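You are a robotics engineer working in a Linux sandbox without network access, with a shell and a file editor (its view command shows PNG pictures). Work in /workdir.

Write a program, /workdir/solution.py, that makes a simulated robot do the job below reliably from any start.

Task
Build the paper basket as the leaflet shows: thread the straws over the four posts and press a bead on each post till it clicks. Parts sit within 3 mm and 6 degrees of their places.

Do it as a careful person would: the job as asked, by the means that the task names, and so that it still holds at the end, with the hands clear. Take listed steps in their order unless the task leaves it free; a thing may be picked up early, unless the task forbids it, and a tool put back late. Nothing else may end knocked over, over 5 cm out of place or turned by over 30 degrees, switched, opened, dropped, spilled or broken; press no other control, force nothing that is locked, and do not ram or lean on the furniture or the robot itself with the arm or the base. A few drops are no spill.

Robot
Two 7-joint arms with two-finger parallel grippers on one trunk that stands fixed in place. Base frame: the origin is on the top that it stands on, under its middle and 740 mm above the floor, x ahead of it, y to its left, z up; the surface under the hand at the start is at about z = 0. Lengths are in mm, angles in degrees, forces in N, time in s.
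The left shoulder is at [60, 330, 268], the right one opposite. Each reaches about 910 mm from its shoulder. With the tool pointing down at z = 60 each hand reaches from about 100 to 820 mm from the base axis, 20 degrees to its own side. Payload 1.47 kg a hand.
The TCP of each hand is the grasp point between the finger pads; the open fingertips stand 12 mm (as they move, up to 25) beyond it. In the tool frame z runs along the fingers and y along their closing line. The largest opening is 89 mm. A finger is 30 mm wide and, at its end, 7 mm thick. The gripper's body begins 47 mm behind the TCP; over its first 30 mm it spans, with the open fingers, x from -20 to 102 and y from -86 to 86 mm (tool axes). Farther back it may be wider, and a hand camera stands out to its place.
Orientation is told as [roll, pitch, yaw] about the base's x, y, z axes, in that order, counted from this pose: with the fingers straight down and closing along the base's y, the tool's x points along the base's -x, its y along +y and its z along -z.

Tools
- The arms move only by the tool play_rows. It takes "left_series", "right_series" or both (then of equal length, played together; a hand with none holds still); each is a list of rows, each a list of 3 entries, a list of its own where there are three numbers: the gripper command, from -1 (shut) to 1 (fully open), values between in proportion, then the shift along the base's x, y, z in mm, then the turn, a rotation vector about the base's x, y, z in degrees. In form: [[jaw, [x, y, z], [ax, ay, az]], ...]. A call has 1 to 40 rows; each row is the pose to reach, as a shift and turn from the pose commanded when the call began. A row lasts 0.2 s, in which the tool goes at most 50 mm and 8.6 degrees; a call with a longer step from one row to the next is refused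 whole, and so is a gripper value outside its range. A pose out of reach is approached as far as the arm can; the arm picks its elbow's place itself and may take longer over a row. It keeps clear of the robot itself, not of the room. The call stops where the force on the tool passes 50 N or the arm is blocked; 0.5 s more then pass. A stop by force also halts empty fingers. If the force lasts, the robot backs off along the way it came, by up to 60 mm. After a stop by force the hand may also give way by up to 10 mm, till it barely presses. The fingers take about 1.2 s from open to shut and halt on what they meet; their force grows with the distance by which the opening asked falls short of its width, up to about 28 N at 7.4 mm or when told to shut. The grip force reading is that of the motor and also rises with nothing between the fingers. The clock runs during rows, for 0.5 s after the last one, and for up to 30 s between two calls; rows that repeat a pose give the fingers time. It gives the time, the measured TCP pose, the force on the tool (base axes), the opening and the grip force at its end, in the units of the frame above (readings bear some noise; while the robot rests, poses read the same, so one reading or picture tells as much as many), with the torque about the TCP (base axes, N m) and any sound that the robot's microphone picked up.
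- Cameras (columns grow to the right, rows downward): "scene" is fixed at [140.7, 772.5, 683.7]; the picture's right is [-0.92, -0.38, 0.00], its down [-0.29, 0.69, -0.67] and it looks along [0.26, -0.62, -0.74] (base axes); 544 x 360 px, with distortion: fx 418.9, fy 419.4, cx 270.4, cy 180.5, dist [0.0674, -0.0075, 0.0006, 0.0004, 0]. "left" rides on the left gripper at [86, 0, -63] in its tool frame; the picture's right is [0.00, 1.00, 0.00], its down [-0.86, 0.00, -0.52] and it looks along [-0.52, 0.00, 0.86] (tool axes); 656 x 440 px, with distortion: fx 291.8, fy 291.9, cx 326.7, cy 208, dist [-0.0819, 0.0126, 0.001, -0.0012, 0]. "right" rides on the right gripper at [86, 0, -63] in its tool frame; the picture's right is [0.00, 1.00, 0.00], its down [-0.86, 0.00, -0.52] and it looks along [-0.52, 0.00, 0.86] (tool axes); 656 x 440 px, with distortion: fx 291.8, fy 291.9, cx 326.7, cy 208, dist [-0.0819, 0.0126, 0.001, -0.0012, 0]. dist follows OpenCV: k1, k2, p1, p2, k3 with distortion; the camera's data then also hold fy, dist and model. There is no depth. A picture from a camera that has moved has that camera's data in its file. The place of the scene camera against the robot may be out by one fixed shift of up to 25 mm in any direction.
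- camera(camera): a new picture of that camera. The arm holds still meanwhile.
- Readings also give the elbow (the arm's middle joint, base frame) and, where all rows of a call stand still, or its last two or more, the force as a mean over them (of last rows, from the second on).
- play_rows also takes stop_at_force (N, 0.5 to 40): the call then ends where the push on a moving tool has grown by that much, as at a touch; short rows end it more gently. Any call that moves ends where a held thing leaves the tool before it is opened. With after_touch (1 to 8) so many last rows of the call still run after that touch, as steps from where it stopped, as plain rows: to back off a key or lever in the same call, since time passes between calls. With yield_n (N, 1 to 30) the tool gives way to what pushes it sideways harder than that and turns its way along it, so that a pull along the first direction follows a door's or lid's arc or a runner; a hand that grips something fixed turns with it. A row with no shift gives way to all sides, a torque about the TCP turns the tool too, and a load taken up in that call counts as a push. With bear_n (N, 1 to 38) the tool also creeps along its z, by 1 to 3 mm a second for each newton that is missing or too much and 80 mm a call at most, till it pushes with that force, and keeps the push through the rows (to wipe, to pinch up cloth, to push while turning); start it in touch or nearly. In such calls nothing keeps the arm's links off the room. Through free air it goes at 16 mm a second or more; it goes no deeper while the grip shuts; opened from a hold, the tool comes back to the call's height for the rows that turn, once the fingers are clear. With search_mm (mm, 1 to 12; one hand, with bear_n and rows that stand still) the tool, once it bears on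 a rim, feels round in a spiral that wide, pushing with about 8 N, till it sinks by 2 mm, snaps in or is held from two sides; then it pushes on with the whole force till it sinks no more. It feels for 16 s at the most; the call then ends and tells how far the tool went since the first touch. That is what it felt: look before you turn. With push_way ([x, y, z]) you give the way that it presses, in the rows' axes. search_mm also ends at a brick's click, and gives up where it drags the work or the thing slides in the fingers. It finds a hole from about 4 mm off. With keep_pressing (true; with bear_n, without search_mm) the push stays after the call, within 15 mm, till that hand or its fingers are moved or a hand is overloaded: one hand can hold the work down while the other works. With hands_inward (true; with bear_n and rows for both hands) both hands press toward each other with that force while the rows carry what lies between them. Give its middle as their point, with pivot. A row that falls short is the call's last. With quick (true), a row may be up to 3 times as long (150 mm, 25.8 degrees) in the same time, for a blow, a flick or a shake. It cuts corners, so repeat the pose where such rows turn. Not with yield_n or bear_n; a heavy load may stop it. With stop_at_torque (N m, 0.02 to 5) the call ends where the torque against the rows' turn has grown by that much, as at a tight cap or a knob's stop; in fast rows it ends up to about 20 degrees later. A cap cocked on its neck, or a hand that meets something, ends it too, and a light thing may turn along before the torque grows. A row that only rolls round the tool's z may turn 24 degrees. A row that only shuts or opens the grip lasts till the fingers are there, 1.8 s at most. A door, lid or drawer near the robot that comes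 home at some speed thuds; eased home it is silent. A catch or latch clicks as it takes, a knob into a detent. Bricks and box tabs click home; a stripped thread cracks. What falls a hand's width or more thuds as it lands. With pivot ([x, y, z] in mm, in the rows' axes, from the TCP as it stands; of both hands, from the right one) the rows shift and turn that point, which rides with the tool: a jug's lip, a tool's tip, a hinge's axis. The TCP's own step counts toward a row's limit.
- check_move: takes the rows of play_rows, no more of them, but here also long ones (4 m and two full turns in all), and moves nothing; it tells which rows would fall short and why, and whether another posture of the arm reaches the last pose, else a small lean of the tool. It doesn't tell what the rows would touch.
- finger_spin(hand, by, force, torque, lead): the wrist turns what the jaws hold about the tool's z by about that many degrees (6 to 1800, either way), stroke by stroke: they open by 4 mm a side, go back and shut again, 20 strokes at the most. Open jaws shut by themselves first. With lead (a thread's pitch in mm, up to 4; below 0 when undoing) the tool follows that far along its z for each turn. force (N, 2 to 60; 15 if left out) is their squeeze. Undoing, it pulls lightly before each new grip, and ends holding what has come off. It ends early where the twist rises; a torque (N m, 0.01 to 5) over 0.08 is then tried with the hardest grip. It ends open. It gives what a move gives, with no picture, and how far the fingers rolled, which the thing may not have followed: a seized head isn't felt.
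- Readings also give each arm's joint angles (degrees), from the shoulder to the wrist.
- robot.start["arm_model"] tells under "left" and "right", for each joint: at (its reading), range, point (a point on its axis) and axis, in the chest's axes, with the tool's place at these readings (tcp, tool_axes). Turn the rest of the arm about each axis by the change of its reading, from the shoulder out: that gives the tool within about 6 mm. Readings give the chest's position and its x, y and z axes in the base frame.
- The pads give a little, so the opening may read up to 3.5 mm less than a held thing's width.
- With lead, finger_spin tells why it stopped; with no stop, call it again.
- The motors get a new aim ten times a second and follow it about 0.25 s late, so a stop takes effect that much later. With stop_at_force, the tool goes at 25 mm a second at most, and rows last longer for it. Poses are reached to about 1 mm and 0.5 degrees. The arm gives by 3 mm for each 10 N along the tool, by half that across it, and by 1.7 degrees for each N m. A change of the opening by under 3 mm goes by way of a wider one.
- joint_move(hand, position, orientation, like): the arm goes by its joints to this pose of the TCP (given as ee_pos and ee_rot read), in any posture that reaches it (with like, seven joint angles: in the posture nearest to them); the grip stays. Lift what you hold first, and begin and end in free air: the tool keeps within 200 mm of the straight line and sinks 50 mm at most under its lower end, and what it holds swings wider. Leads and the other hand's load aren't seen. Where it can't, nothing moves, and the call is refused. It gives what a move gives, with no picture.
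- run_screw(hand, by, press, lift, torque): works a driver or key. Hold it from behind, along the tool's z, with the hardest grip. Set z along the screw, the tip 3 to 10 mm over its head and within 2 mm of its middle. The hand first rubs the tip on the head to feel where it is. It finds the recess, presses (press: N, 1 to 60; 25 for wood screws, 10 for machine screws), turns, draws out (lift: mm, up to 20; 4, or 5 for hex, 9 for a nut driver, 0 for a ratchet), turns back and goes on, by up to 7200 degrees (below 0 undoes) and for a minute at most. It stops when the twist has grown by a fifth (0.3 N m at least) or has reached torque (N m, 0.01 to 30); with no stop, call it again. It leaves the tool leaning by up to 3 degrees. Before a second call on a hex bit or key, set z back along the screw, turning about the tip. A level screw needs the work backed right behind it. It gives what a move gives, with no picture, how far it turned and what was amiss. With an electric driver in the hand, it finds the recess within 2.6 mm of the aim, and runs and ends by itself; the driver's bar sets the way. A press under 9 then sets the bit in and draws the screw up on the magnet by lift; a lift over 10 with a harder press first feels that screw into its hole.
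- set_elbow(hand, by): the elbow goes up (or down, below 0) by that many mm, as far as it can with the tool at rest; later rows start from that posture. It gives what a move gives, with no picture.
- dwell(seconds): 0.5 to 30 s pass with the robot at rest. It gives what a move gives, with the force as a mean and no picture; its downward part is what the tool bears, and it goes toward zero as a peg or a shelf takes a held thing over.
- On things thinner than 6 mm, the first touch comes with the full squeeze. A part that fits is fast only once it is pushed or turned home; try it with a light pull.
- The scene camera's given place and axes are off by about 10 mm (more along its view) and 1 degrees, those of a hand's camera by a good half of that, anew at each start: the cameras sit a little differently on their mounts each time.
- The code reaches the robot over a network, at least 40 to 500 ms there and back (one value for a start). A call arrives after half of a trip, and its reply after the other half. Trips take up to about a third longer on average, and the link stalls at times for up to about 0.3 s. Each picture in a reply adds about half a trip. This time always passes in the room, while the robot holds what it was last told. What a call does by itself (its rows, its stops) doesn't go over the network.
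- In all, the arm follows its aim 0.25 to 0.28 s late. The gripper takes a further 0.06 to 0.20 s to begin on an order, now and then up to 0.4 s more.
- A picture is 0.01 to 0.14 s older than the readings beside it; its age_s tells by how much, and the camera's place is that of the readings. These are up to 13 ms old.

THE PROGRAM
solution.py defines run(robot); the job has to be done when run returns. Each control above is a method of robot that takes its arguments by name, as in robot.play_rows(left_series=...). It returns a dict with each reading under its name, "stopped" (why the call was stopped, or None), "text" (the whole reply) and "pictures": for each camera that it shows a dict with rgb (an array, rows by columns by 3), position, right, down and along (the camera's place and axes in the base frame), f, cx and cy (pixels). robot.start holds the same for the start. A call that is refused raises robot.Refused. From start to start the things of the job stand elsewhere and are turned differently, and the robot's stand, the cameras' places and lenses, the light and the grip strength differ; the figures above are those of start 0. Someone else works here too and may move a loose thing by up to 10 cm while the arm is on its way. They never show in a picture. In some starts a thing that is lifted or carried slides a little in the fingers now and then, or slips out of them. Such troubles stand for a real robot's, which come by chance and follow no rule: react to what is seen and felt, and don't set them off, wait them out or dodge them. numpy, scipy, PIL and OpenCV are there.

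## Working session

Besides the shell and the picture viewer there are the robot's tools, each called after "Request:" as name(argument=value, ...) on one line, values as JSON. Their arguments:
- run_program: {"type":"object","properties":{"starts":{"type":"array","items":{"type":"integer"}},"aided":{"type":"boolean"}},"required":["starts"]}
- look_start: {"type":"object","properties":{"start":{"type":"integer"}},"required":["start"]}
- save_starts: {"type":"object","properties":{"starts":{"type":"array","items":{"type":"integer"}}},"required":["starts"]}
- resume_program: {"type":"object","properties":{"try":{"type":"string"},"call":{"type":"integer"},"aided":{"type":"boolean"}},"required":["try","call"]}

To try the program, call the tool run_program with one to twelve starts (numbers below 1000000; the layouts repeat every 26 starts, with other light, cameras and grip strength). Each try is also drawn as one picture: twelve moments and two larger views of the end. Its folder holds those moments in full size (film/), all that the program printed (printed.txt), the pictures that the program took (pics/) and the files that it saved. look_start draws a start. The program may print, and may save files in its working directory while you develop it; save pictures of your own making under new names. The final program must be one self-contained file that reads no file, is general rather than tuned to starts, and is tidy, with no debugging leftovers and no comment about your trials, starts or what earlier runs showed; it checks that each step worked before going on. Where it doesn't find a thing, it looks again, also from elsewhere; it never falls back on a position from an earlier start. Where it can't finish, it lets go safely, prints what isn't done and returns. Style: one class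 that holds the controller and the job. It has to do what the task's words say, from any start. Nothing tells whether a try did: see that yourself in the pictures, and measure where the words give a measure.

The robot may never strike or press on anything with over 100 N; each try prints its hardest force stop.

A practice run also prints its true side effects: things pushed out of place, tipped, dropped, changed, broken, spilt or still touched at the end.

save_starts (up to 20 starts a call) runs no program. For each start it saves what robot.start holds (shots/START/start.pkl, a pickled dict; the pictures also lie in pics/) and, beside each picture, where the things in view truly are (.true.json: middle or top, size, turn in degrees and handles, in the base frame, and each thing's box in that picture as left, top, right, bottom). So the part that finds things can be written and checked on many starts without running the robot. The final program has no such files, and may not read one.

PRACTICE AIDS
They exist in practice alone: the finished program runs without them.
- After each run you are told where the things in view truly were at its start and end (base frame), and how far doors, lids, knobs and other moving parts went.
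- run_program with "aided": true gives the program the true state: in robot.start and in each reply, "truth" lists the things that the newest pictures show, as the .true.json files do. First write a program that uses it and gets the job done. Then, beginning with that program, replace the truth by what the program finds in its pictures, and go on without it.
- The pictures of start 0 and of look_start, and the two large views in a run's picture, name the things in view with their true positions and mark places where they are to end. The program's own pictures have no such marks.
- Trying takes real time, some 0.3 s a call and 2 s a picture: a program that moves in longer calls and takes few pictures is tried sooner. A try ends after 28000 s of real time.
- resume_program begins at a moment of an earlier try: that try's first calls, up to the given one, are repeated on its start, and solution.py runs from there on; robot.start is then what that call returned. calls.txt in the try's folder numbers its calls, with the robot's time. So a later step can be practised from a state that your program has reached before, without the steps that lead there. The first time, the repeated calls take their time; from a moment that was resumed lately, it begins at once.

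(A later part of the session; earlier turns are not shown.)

```bash
cd /workdir; cat main.py
```

```text
"""Build the straw basket with the left arm and its hand camera.

The camera's mount is calibrated on the basket's base.  Each part is then found, gripped upright
(parts close to the arm's column are first shifted outward with a leaning hand), measured in the
fingers together with the posts, and lowered by feel.  Lengths are in mm, angles in degrees.
A pose of the hand is (x, y, z, yaw, lean, roll); a box is (middle, axes, half sizes).
"""
from types import SimpleNamespace

import cv2
import numpy as np
from scipy.optimize import least_squares
from scipy.spatial.transform import Rotation

# The kit, and the leaflet's layers from the bottom up; the first runs from left to right.
LAYERS = ("blue", "black", "purple", "black", "teal")
STRAW_HALF = np.array([64.0, 6.5, 5.5])
BEAD_HALF = np.array([8.5, 8.5, 7.5])
HOLE_RADIUS = 2.6
PLATE_HALF, PLATE_TOP = 66.0, 8.0
POST_OFFSET, POST_RADIUS, POST_TOP = 50.0, 1.9, 77.0
LAYER_HEIGHT = 2 * STRAW_HALF[2]

# The robot.
COLUMN = np.array([60.0, 330.0])
TOOL_DOWN = np.diag([-1.0, 1.0, -1.0])
FULL_OPENING = 89.0
FINGER_REACH = 25.0
FINGER_HALF_WIDTH = 15.0
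TIP_GAP = 2.0
SAFE_Z = 118.0
UPRIGHT_RADIUS = 205.0

# The map of the table.
MAP_ORIGIN, MAP_SIZE, MAP_Z = np.array([40.0, -140.0]), (560, 780), 6.0
UNKNOWN, TABLE, PLATE, WOOD, OTHER = range(5)
LABEL = {"blue": 5, "black": 6, "purple": 7, "teal": 8, "bead": 9}
UP = np.array([0.0, 0.0, 1.0])


class Trouble(Exception):
    """A step cannot be done."""


def turn(yaw, lean=0.0, roll=0.0):
    return Rotation.from_euler("ZYX", [yaw, lean, roll], degrees=True).as_matrix()


def heading(angle):
    return np.array([np.cos(np.radians(angle)), np.sin(np.radians(angle)), 0.0])


def wrap(angle, period=360.0):
    return (angle + period / 2) % period - period / 2


def polar(point):
    """Distance and bearing of a point from the left arm's column."""
    d = np.asarray(point)[:2] - COLUMN
    return np.hypot(*d), np.degrees(np.arctan2(d[1], d[0]))


def wound(yaw, point):
    """The same yaw, wound so that the wrist's last joint stays in its range at this point."""
    middle = polar(point)[1] - 180
    return middle + wrap(yaw - middle)


def hand_pose(point, yaw, lean=0.0, roll=0.0):
    return np.array([*point, wound(yaw, point), lean, roll])


def at_height(pose, z):
    return np.array([pose[0], pose[1], z, *pose[3:]])


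def tool_axes(pose):
    return turn(*pose[3:]) @ TOOL_DOWN


def hand_boxes(pose, opening):
    """Boxes round the fingers, their linkage, the gripper's body and the camera."""
    gap = opening / 2
    tip = FINGER_REACH - 13 * (opening / FULL_OPENING) ** 3
    spans = [((-40, -55, -200), (40, 55, -77)), ((20, -18, -110), (104, 18, -47))]
    for side in (-1, 1):
        spans += [((-15, side * gap, tip - 24), (15, side * (gap + 7.5), tip)),
                  ((-16, side * gap, tip - 50), (16, side * (gap + 15), tip - 20)),
                  ((-20, side * (gap - 1), -77), (20, side * (gap + 42), tip - 48))]
    axes = tool_axes(pose)
    return [(pose[:3] + axes @ np.add(a, b) / 2, axes, np.abs(np.subtract(b, a)) / 2) for a, b in spans]


def box_distance(points, box):
    """Signed distance of points from a box."""
    middle, axes, half = box
    d = np.abs((points - middle) @ axes) - half
    return np.linalg.norm(np.maximum(d, 0), axis=1) + np.minimum(d.max(axis=1), 0)


def hidden(points, eye, boxes, margin=1.5):
    """Which of the points the boxes hide from the eye."""
    result = np.zeros(len(points), bool)
    for middle, axes, half in boxes:
        start, ray = (eye - middle) @ axes, (points - eye) @ axes + 1e-9
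        a, b = (-half - margin - start) / ray, (half + margin - start) / ray
        enter, leave = np.minimum(a, b).max(axis=1), np.maximum(a, b).min(axis=1)
        result |= (enter < leave) & (enter < 1) & (leave > 0)
    return result


def colour_labels(image):
    """A label for each pixel of a picture in which the table is (1, 1, 1)."""
    hue, sat, value = cv2.split(cv2.cvtColor(cv2.GaussianBlur(image, (0, 0), 0.7), cv2.COLOR_RGB2HSV))
    labels = np.full(hue.shape, OTHER, np.uint8)
    labels[sat < 0.22] = TABLE
    labels[(hue > 20) & (hue < 50) & (sat > 0.18)] = WOOD
    labels[(hue > 38) & (hue < 65) & (sat > 0.52)] = LABEL["bead"]
    labels[(hue > 175) & (hue <= 200) & (sat > 0.4)] = LABEL["teal"]
    labels[(hue > 200) & (hue <= 226) & (sat > 0.33)] = PLATE
    labels[(hue > 200) & (hue <= 226) & (sat > 0.73)] = LABEL["blue"]
    labels[(hue > 226) & (hue < 265) & (sat > 0.3)] = LABEL["purple"]
    labels[(value < 0.33) & (value * sat < 0.08)] = LABEL["black"]
    return labels


def sample(image, pixels, mode=cv2.INTER_LINEAR):
    """The image's values at a two-dimensional array of pixels."""
    return cv2.remap(image, pixels.astype(np.float32), None, mode, borderMode=cv2.BORDER_REPLICATE)


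def outline(*pieces):
    """Join pieces (points, tangents, outward normals, colour step across the edge) of an outline."""
    columns = zip(*[[np.broadcast_to(np.asarray(a, float), piece[0].shape) for a in piece] for piece in pieces])
    return SimpleNamespace(**dict(zip(("points", "tangents", "normals", "steps"), map(np.concatenate, columns))))


def circle(middle, radius, angles, step=(0, 0, 0)):
    a = np.radians(angles)
    out = np.stack([np.cos(a), np.sin(a), 0 * a], axis=1)
    return middle + radius * out, np.cross(UP, out), out, step


def straws_in(cells):
    """Middle and yaw of each whole straw among the map cells of one colour."""
    found = []
    while len(cells) > 700:
        best = (0, None, None)
        for yaw in range(0, 180, 2):
            across = cells @ heading(yaw + 90)[:2]
            low = across.min()
            counts = np.convolve(np.bincount((across - low).astype(int), minlength=13), np.ones(13), "same")
            if counts.max() > best[0]:
                best = (counts.max(), yaw, low + counts.argmax() + 0.5)
        if best[0] < 700:
            break
        near = np.abs(cells @ heading(best[1] + 90)[:2] - best[2]) < 11
        band, cells = cells[near], cells[~near]
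        axis = np.linalg.eigh(np.cov(band.T))[1][:, 1]
        low, high = np.percentile(band @ axis, [1, 99])
        if 116 < high - low < 142 and len(band) > 8 * (high - low):
            middle = band.mean(axis=0)
            middle += axis * ((low + high) / 2 - middle @ axis)
            found.append((middle, np.degrees(np.arctan2(axis[1], axis[0]))))
    return found


class BasketBuilder:
    def __init__(self, robot):
        self.robot = robot
        self.reading = robot.start
        self.opening = FULL_OPENING
        self.aim = self.measured(self.reading["left_joint angles"][6] - 180 + polar(self.reading["left_ee_pos"])[1])
        self.aim_variance = 0.1
        picture, axes = robot.start["pictures"]["left"], tool_axes(self.aim)
        given = axes.T @ np.array([picture["right"], picture["down"], picture["along"]]).T
        self.mount_axes = Rotation.from_matrix(given).as_matrix()
        self.mount_place = axes.T @ (picture["position"] - self.aim[:3])
        self.mount_error = np.zeros(6)
        self.base = None
        self.placed = []
        self.held = None
        self.map = np.full(MAP_SIZE, UNKNOWN, np.uint8)
        self.cells = np.stack(np.indices(MAP_SIZE), axis=-1) + MAP_ORIGIN

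    # ------------------------------------------------------------------ moving

    def measured(self, yaw_near=None):
        roll, lean, yaw = self.reading["left_ee_rot"]
        yaw_near = self.aim[3] if yaw_near is None else yaw_near
        return np.array([*self.reading["left_ee_pos"], yaw_near + wrap(yaw - yaw_near), lean, roll])

    @staticmethod
    def path(start, goal, step):
        """Poses from start to goal that swing round the arm's column."""
        ends = np.array([[*polar(pose), *pose[2:]] for pose in (start, goal)])
        d = ends[1] - ends[0]
        length = np.linalg.norm([d[0], np.radians(d[1]) * ends[:, 0].max(), d[2]])
        count = int(max(length / step, np.linalg.norm(d[3:]) / 8)) + 1
        poses = ends[0] + d * np.arange(1, count + 1)[:, None] / count
        return [np.array([*(COLUMN + r * heading(bearing)[:2]), *rest]) for r, bearing, *rest in poses]

    def rows(self, poses):
        jaw, back = 2 * self.opening / FULL_OPENING - 1, turn(*self.aim[3:]).T
        rows, last = [], np.zeros(3)
        for pose in poses:
            vector = Rotation.from_matrix(turn(*pose[3:]) @ back).as_rotvec(degrees=True)
            if np.linalg.norm(vector - last) > 180:
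                vector *= 1 - 360 / np.linalg.norm(vector)
            rows.append([jaw, (pose[:3] - self.aim[:3]).tolist(), vector.tolist()])
            last = vector
        return rows

    def play(self, poses, **options):
        """Run through the poses; tells whether the hand got to the last one."""
        for first in range(0, len(poses), 40):
            chunk = poses[first:first + 40]
            self.reading = self.robot.play_rows(left_series=self.rows(chunk), **options)
            self.report(chunk[-1])
            if self.reading["stopped"] or "out of reach" in self.reading["text"]:
                self.aim = self.measured(wound(self.reading["left_ee_rot"][2], self.reading["left_ee_pos"]))
                self.aim_variance = 1.0
                return False
            # Every landing has its own small error, so the commanded pose is estimated over many.
            noise = min(0.5 + np.linalg.norm(chunk[-1][:3] - self.aim[:3]) / 100, 1.5) ** 2
            gain = self.aim_variance / (self.aim_variance + noise)
            self.aim = chunk[-1].copy()
            self.aim[:3] += gain * (self.reading["left_ee_pos"] - self.aim[:3])
            self.aim_variance = self.aim_variance * (1 - gain) + 0.003
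        return True

    def report(self, goal):
        pass

    def move(self, goal, step=45.0, rest=0, **options):
        return self.play(self.path(self.aim, goal, step) + [goal] * rest, **options)

    def feel_down(self, z, force, step=4.0):
        """Lower the hand to z; tells whether it got there without a touch."""
        return self.move(at_height(self.aim, z), step, stop_at_force=force)

    def route(self, start, goal):
        """Up, across above the posts, and down to the goal."""
        stops = [start, at_height(start, max(start[2], SAFE_Z)), at_height(goal, max(goal[2], SAFE_Z)), goal]
        return [pose for a, b in zip(stops, stops[1:]) if np.abs(a - b).max() > 0.01 for pose in self.path(a, b, 45.0)]

    def travel(self, goal):
        return self.play(self.route(self.aim, goal) + [goal])

    def in_reach(self, *goals):
        poses = [self.aim]
        for goal in goals:
            poses += self.route(poses[-1], goal)[::2] + [goal]
        poses = [poses[round(i)] for i in np.linspace(1, len(poses) - 1, min(40, len(poses) - 1))]
        return "fall short" not in self.robot.check_move(left_series=self.rows(poses))["text"]

    def grip(self, opening):
        self.opening = opening
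        self.reading = self.robot.play_rows(left_series=self.rows([self.aim] * 2))
        self.report(self.aim)
        return self.reading["left_opening"]

    def park_right_arm(self):
        shift = np.array([300.0, -300.0, 350.0]) - self.reading["right_ee_pos"]
        count = int(np.linalg.norm(shift) / 45) + 1
        self.reading = self.robot.play_rows(
            right_series=[[1, (shift * (i + 1) / count).tolist(), [0, 0, 0]] for i in range(count)])

    # ------------------------------------------------------------------ seeing

    def camera_pose(self, view, error=None):
        error = self.mount_error if error is None else error
        axes = view.axes @ self.mount_axes @ Rotation.from_rotvec(error[3:], degrees=True).as_matrix()
        return view.pose[:3] + view.axes @ (self.mount_place + error[:3]), axes

    def project(self, view, points, error=None):
        """Pixels of points; those that the lens cannot show land far outside the picture."""
        eye, axes = self.camera_pose(view, error)
        seen = (points - eye) @ axes
        x, y = (np.clip(seen[..., i] / np.maximum(seen[..., 2], 1e-3), -2, 2) for i in (0, 1))
        lens = view.lens
        k1, k2, p1, p2, k3 = lens["dist"]
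        r = x * x + y * y
        gain = 1 + r * (k1 + r * (k2 + r * k3))
        return np.stack([lens["cx"] + lens["f"] * (x * gain + 2 * p1 * x * y + p2 * (r + 2 * x * x)),
                         lens["cy"] + lens["fy"] * (y * gain + p1 * (r + 2 * y * y) + 2 * p2 * x * y)], axis=-1)

    @staticmethod
    def in_picture(view, pixels, margin=3):
        return ((pixels > margin) & (pixels < np.array(view.labels.shape[::-1]) - margin - 1)).all(axis=-1)

    def look(self):
        picture = self.robot.camera(camera="left")["pictures"]["left"]
        pose = self.measured()
        view = SimpleNamespace(lens=picture, pose=pose, axes=tool_axes(pose), labels=picture["rgb"][..., 0],
                               hand=hand_boxes(pose, self.reading["left_opening"]))
        floor = np.dstack([self.cells[80:400:5, 120:680:5], np.zeros((64, 112))]).reshape(-1, 3)
        pixels = self.project(view, floor)
        pixels = pixels[self.in_picture(view, pixels) & ~hidden(floor, self.camera_pose(view)[0], view.hand[2:])]
        colours = picture["rgb"][tuple(pixels.astype(int).T[::-1])] if len(pixels) > 200 else picture["rgb"][::4, ::4]
        colours = colours.reshape(-1, 3).astype(np.float32)
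        grey = colours[(np.ptp(colours, axis=1) < 0.25 * colours.max(axis=1)) & (colours.min(axis=1) > 45)]
        grey = grey[grey.sum(axis=1) >= np.percentile(grey.sum(axis=1), 30)] if len(grey) else colours
        view.image = picture["rgb"].astype(np.float32) / np.median(grey, axis=0)
        view.labels = colour_labels(view.image)
        return view

    def from_above(self, view, boxes=()):
        """The view's labels on the cells of the map."""
        eye = self.camera_pose(view)[0]
        points = np.dstack([self.cells, np.full(MAP_SIZE, MAP_Z)])
        pixels = self.project(view, points)
        coarse = points[2::4, 2::4]
        covered = hidden(coarse.reshape(-1, 3), eye, view.hand[2:] + list(boxes), 2.5).reshape(coarse.shape[:2])
        good = self.in_picture(view, pixels) & ~np.kron(covered, np.ones((4, 4), bool))
        good &= np.linalg.norm(self.cells - eye[:2], axis=-1) < 1.45 * eye[2]
        return np.where(good, sample(view.labels, pixels, cv2.INTER_NEAREST), UNKNOWN).astype(np.uint8)

    def chart(self, view):
        """Enter what the view shows of the table in the map."""
        boxes = self.placed_boxes() + self.post_boxes() + ([self.held_box(view.pose)] if self.held else [])
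        seen = self.from_above(view, boxes)
        self.map = np.where(seen == UNKNOWN, self.map, seen)
        return seen

    def loose_parts(self, kind, labels=None):
        """Middle and yaw of the parts of one kind that lie on the table."""
        mask = (self.map if labels is None else labels) == LABEL[kind]
        cells = np.column_stack([self.cells[mask], np.full(mask.sum(), PLATE_TOP / 2)])
< truncated lines 331-504 >
...oncatenate([self.base, np.zeros(6)])
        numbers, good, total = self.fit(views, guess, self.base_outline, self.place_base, (26, 16, 8, 4, 2.5),
                                        lambda n: (n - guess) / [50, 50, 50, 8, 8, 8, 1, 1, 1], mount=True)
        print("calibration", numbers.round(2), good, total)
        if good < 0.7 * total:
            return False
        self.base, self.mount_error = numbers[:3], numbers[3:]
        for view in views:
            self.chart(view)
        return True

    def survey(self, yaw):
        for y in (430, 90):
            self.travel(hand_pose((290, y, 220), yaw))
            view = self.look()
            self.locate_base(view)
            self.chart(view)

    # ------------------------------------------------------------------ picking up

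    def obstacles(self, near, own):
        """Points on everything round a place, other than the box that is to be gripped."""
        mask = (self.map > TABLE) & (np.linalg.norm(self.cells - near[:2], axis=-1) < 150)
        mask = cv2.morphologyEx(mask.astype(np.uint8), cv2.MORPH_OPEN, np.ones((3, 3), np.uint8)) > 0
        mask[::2] = mask[:, ::2] = False
        low = np.column_stack([self.cells[mask], np.full(mask.sum(), 11.0)])
        low = low[(box_distance(low, own) > 4) & (box_distance(low, self.plate_box()) > 4)]
        points = [low]
        for middle, axes, half in [self.plate_box()] + self.post_boxes() + self.placed_boxes():
            grid = np.meshgrid(*[np.linspace(-h, h, int(h / 4) + 2) for h in half])
            points.append(middle + np.stack(grid, axis=-1).reshape(-1, 3) @ axes.T)
        return np.concatenate(points)

    @staticmethod
    def clearance(pose, opening, obstacles):
        return min(box_distance(obstacles, box).min() for box in hand_boxes(pose, opening))

    @staticmethod
    def part_box(kind, middle, yaw):
        half = BEAD_HALF if kind == "bead" else STRAW_HALF
        return np.array([*middle[:2], half[2]]), turn(yaw), half

    @staticmethod
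    def grip_pose(middle, yaw, lean, shift):
        """The hand's pose for a grip this far from a part's middle, toward where the hand leans."""
        tip = np.array([*middle[:2], TIP_GAP + FINGER_HALF_WIDTH * np.sin(np.radians(lean))]) + shift * heading(yaw)
        return hand_pose(tip + turn(yaw, lean) @ UP * FINGER_REACH, yaw, lean)

    def grips(self, kind, middle, yaw):
        """Ways to grip a part, the best first; the upright ones at its middle serve for placing it."""
        own = self.part_box(kind, middle, yaw)
        obstacles = self.obstacles(middle, own)
        radius, bearing = polar(middle)
        yaws = bearing - np.arange(30, 331, 15) if kind == "bead" else (yaw, yaw + 180)
        shifts = (0,) if kind == "bead" else (0, 25, -25, 45, -45)
        ways = []
        for hand_yaw in yaws:
            for lean in (0, 20, 35, 50):
                for shift in shifts:
                    pose = self.grip_pose(middle, hand_yaw, lean, shift)
                    wrist = polar(pose[:3] + turn(*pose[3:]) @ UP * 170)[0]
                    twist = abs(wrap(hand_yaw - polar(pose)[1] - 180))
                    if wrist < (UPRIGHT_RADIUS if lean == 0 else 180) or twist > 165:
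                        continue
                    for play in (13, 8):
                        opening = 2 * own[2][1] + play
                        room = self.clearance(pose, opening, obstacles)
                        cost = (6 * max(0, 4 - room) + (13 - play) + 40 * (lean != 0 or shift != 0) + lean / 5
                                + max(0, 220 - wrist) / 3 * (lean != 0) + max(0, twist - 120) / 3
                                + abs(pose[3] - self.aim[3]) / 90 + abs(shift) / 20)
                        ways.append(SimpleNamespace(pose=pose, opening=opening, shift=shift, room=room, cost=cost))
                        if room > 4:
                            break
        return sorted(ways, key=lambda way: way.cost)

    def choose_grip(self, kind, middle, yaw):
        for way in self.grips(kind, middle, yaw)[:25]:
            if self.in_reach(way.pose):
                return way
        return None

    def find(self, kind):
        """Middle and yaw of the handiest part of a kind; the table is searched again if the map has none."""
        for yaw in (None, -90, -270, -180):
            if yaw is not None:
                self.survey(yaw)
            parts = self.loose_parts(kind)
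            if parts:
                return max(parts, key=lambda part: min(polar(part[0])[0], 260) - np.linalg.norm(part[0] - self.base[:2]) / 10)
        raise Trouble(f"no {kind} part is to be seen")

    def pick(self, kind):
        """Try once to grip a part of a kind; gives the grip that holds it, or None."""
        middle, yaw = self.find(kind)
        for _ in range(3):
            way = self.choose_grip(kind, middle, yaw)
            if way is None:
                raise Trouble(f"a {kind} part lies out of reach")
            self.opening = way.opening
            self.travel(at_height(way.pose, SAFE_Z))
            view = self.look()
            self.locate_base(view) if np.linalg.norm(middle - self.base[:2]) < 0 else None
            parts = self.loose_parts(kind, self.chart(view))
            if not parts:
                return None
            expected = middle
            middle, yaw = min(parts, key=lambda part: np.linalg.norm(part[0] - expected))
            print("  seen", kind, middle.round(1), round(yaw, 1), "grip", way.pose.round(1), way.shift, way.opening, round(way.room, 1))
            if np.linalg.norm(middle - expected) < 8:
                break
        else:
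            return None
        hand_yaw = way.pose[3] if kind == "bead" else way.pose[3] + wrap(yaw - way.pose[3], 180)
        way.pose = self.grip_pose(middle, hand_yaw, way.pose[4], way.shift)
        above = at_height(way.pose, way.pose[2] + 20)
        if not (self.move(above, 25.0) and self.move(way.pose, 5.0, stop_at_force=5)):
            self.travel(at_height(self.aim, SAFE_Z))
            return None
        width = self.grip(0.0)
        place, axes, half = self.part_box(kind, middle, hand_yaw)
        pose = self.measured()
        if not 2 * half[1] - 4 < width < 2 * half[1] + 2:
            self.let_go(way.opening)
            return None
        in_hand = (place - pose[:3]) @ tool_axes(pose) * [1, 0, 1]
        self.held = SimpleNamespace(kind=kind, middle=in_hand, axes=tool_axes(pose).T @ axes, half=half, width=width)
        self.map[box_distance(np.dstack([self.cells, np.full(MAP_SIZE, 5.0)]).reshape(-1, 3), (place, axes, half)).reshape(MAP_SIZE) < 5] = TABLE
        return way

    def let_go(self, opening):
        self.grip(opening)
        self.held = None
        self.travel(at_height(self.aim, SAFE_Z))

    def still_held(self):
        return self.reading["left_opening"] > self.held.width - 4

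    def free_spots(self, way):
        """Poses at which to lay the held part down so that it can be gripped upright, the nearest first."""
        kind, start = self.held.kind, self.aim
        room = cv2.distanceTransform((cv2.medianBlur(self.map, 5) == TABLE).astype(np.uint8), cv2.DIST_L2, 3)
        reach = np.linspace(-1, 1, 9)[:, None] * (0 if kind == "bead" else 62)
        spots = []
        for radius in range(int(UPRIGHT_RADIUS) + 20, 340, 15):
            for bearing in range(-80, 65, 5):
                middle = COLUMN + radius * heading(bearing)[:2]
                for swing in (0, -25, 25, -50, 50):
                    yaw = start[3] + swing
                    cells = (middle + reach * heading(yaw)[:2] - MAP_ORIGIN).astype(int)
                    if cells.min() < 30 or (cells >= MAP_SIZE).any() or middle[0] > 400:
                        continue
                    gap = room[tuple(cells.T)].min()
                    if gap > 24 and abs(wrap(yaw - bearing - 180)) < 160:
                        cost = np.linalg.norm(middle - start[:2]) + abs(swing) + 10 * max(0, 34 - gap)
                        spots.append((cost, middle, yaw))
        for _, middle, yaw in sorted(spots, key=lambda spot: spot[0])[:60]:
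            pose = self.grip_pose(middle, yaw, way.pose[4], way.shift)
            if self.clearance(pose, way.opening, self.obstacles(middle, self.part_box(kind, middle, yaw))) > 6:
                yield middle, yaw, pose

    def lay_down(self, way):
        """Put the held part on a free spot of the table."""
        kind = self.held.kind
        for middle, yaw, pose in self.free_spots(way):
            if self.in_reach(pose):
                break
        else:
            raise Trouble("there is no free spot on the table")
        print("  lay down at", middle.round(), round(yaw))
        self.travel(at_height(pose, pose[2] + 20))
        self.feel_down(pose[2] - 1, 3)
        self.let_go(way.opening)
        self.chart(self.look())

    def fetch(self, kind):
        """Come to hold a part of a kind upright at its middle."""
        for _ in range(8):
            way = self.pick(kind)
            if way and way.pose[4] == 0 and way.shift == 0:
                return way
            if way:
                self.lay_down(way)
        raise Trouble(f"no {kind} part could be gripped")

    # ------------------------------------------------------------------ measuring in the fingers

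    @staticmethod
    def place_in_hand(view, numbers):
        """Origin and axes of a held part with this middle (in the tool's axes), pitch and yaw."""
        return view.pose[:3] + view.axes @ numbers[:3], view.axes @ turn(numbers[4], numbers[3]) @ TOOL_DOWN

    @staticmethod
    def straw_outline(view, numbers):
        length, width, height = STRAW_HALF
        ahead, aside = heading(0), heading(90)
        pieces = [circle(np.array([x, 0, height - 0.2]), HOLE_RADIUS, np.arange(0, 360, 15)) for x in (-POST_OFFSET, POST_OFFSET)]
        pieces += [(np.linspace(-length + 3, -24, 14)[:, None] * ahead + s * width * aside, ahead, s * aside, (0, 0, 0))
                   for s in (-1, 1)]
        pieces += [(s * (length * ahead + height * UP) + np.linspace(-2, 2, 4)[:, None] * aside, aside, s * ahead, (0, 0, 0))
                   for s in (-1, 1)]
        return outline(*pieces)

    def measure_straw(self, view):
        guess = np.array([*self.held.middle, 0, 0])
        numbers, good, total = self.fit([view], guess, self.straw_outline, self.place_in_hand, (5, 3, 2),
                                        lambda n: (n - guess) / [10, 1, 3, 3, 1])
        print("  in hand", guess.round(2), numbers.round(2), good, total)
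        return numbers if good > 0.6 * total else None

    def measure_bead(self, view):
        return np.array([*self.held.middle, 0, 0])

    # ------------------------------------------------------------------ the job

    def hand_for(self, place, yaw, numbers):
        """The hand's pose that brings the held part, level, to a place."""
        pose = hand_pose(place, yaw + numbers[4], -numbers[3])
        pose[:3] -= tool_axes(pose) @ numbers[:3]
        return pose

    def easy_yaw(self, point, yaws):
        bearing = polar(point)[1]
        return min((wound(yaw, point) for yaw in yaws),
                   key=lambda yaw: max(abs(yaw - bearing + 180), 115) + abs(yaw - self.aim[3]) / 20)

    def thread(self, index):
        """Try once to thread the held straw; tells whether it is on its posts."""
        middle, own_yaw = self.straw_place(index)
        own_yaw = self.easy_yaw(self.on_base(middle), self.base[2] + own_yaw + np.array([0, 180])) - self.base[2]
        for _ in range(4):
            self.travel(hand_pose((*self.on_base(middle * 0.74)[:2], SAFE_Z), self.base[2] + own_yaw))
            if not self.still_held():
                return False
            view = self.look()
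            numbers = self.measure_straw(view)
            if not self.locate_base(view) or numbers is None:
                raise Trouble("lost")
            seat = self.hand_for(self.on_base(middle), self.base[2] + own_yaw, numbers)
            tips = seat[2] + POST_TOP - middle[2] + STRAW_HALF[2]
            self.move(at_height(seat, tips + 3), 10.0)
            if self.move(at_height(seat, tips - 14), 2.0, stop_at_force=3):
                self.feel_down(seat[2] - 4, 5)
                print("  seated", (self.measured() - seat).round(1))
                if self.measured()[2] < seat[2] + 2:
                    return True
            print("  blocked", (self.measured() - seat).round(1), round(self.measured()[2] - tips, 1))
        return False

    def press(self, index):
        middle = self.post_place(index) + UP * (PLATE_TOP + len(LAYERS) * LAYER_HEIGHT + BEAD_HALF[2])
        own_yaw = self.easy_yaw(self.on_base(middle), self.base[2] + np.array([0, 90, 180, 270])) - self.base[2]
        for _ in range(4):
            self.travel(hand_pose((*self.on_base(middle)[:2], SAFE_Z), self.base[2] + own_yaw))
            if not self.still_held():
                return False
            view = self.look()
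            numbers = self.measure_bead(view)
            if not self.locate_base(view) or numbers is None:
                raise Trouble("lost")
            seat = self.hand_for(self.on_base(middle), self.base[2] + own_yaw, numbers)
            tips = seat[2] + POST_TOP - middle[2] + BEAD_HALF[2]
            self.move(at_height(seat, tips + 3), 10.0)
            for force in (3, 8, 15, 25):
                self.feel_down(seat[2] - 2 - force * 0.3, force, 1.5)
                print("  pressed", force, (self.measured() - seat).round(1))
                if force == 3 and self.measured()[2] > tips - 3:
                    break
            else:
                return True
        return False

    def build(self):
        self.park_right_arm()
        self.opening = 26.0
        if not any(self.calibrate() for _ in range(3)):
            raise Trouble("the base was not found")
        self.survey(-90)
        for kind in LABEL:
            print(kind, [(m.round(1).tolist(), round(y)) for m, y in self.loose_parts(kind)])
        for index in range(2 * len(LAYERS)):
            print("straw", index)
            way = self.fetch(LAYERS[index // 2])
            if not self.thread(index):
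                raise Trouble("not threaded")
            self.let_go(way.opening)
            self.placed.append((*self.straw_place(index), STRAW_HALF))
        for index in range(4):
            print("bead", index)
            way = self.fetch("bead")
            if not self.press(index):
                raise Trouble("not pressed")
            self.let_go(way.opening)
            self.placed.append((self.post_place(index) + UP * (PLATE_TOP + len(LAYERS) * LAYER_HEIGHT + BEAD_HALF[2]), 0, BEAD_HALF))
            self.look()
        self.travel(hand_pose((330, 400, 220), -90))


def run(robot):
    try:
        BasketBuilder(robot).build()
    except Trouble as trouble:
        print("Not done:", trouble)
```

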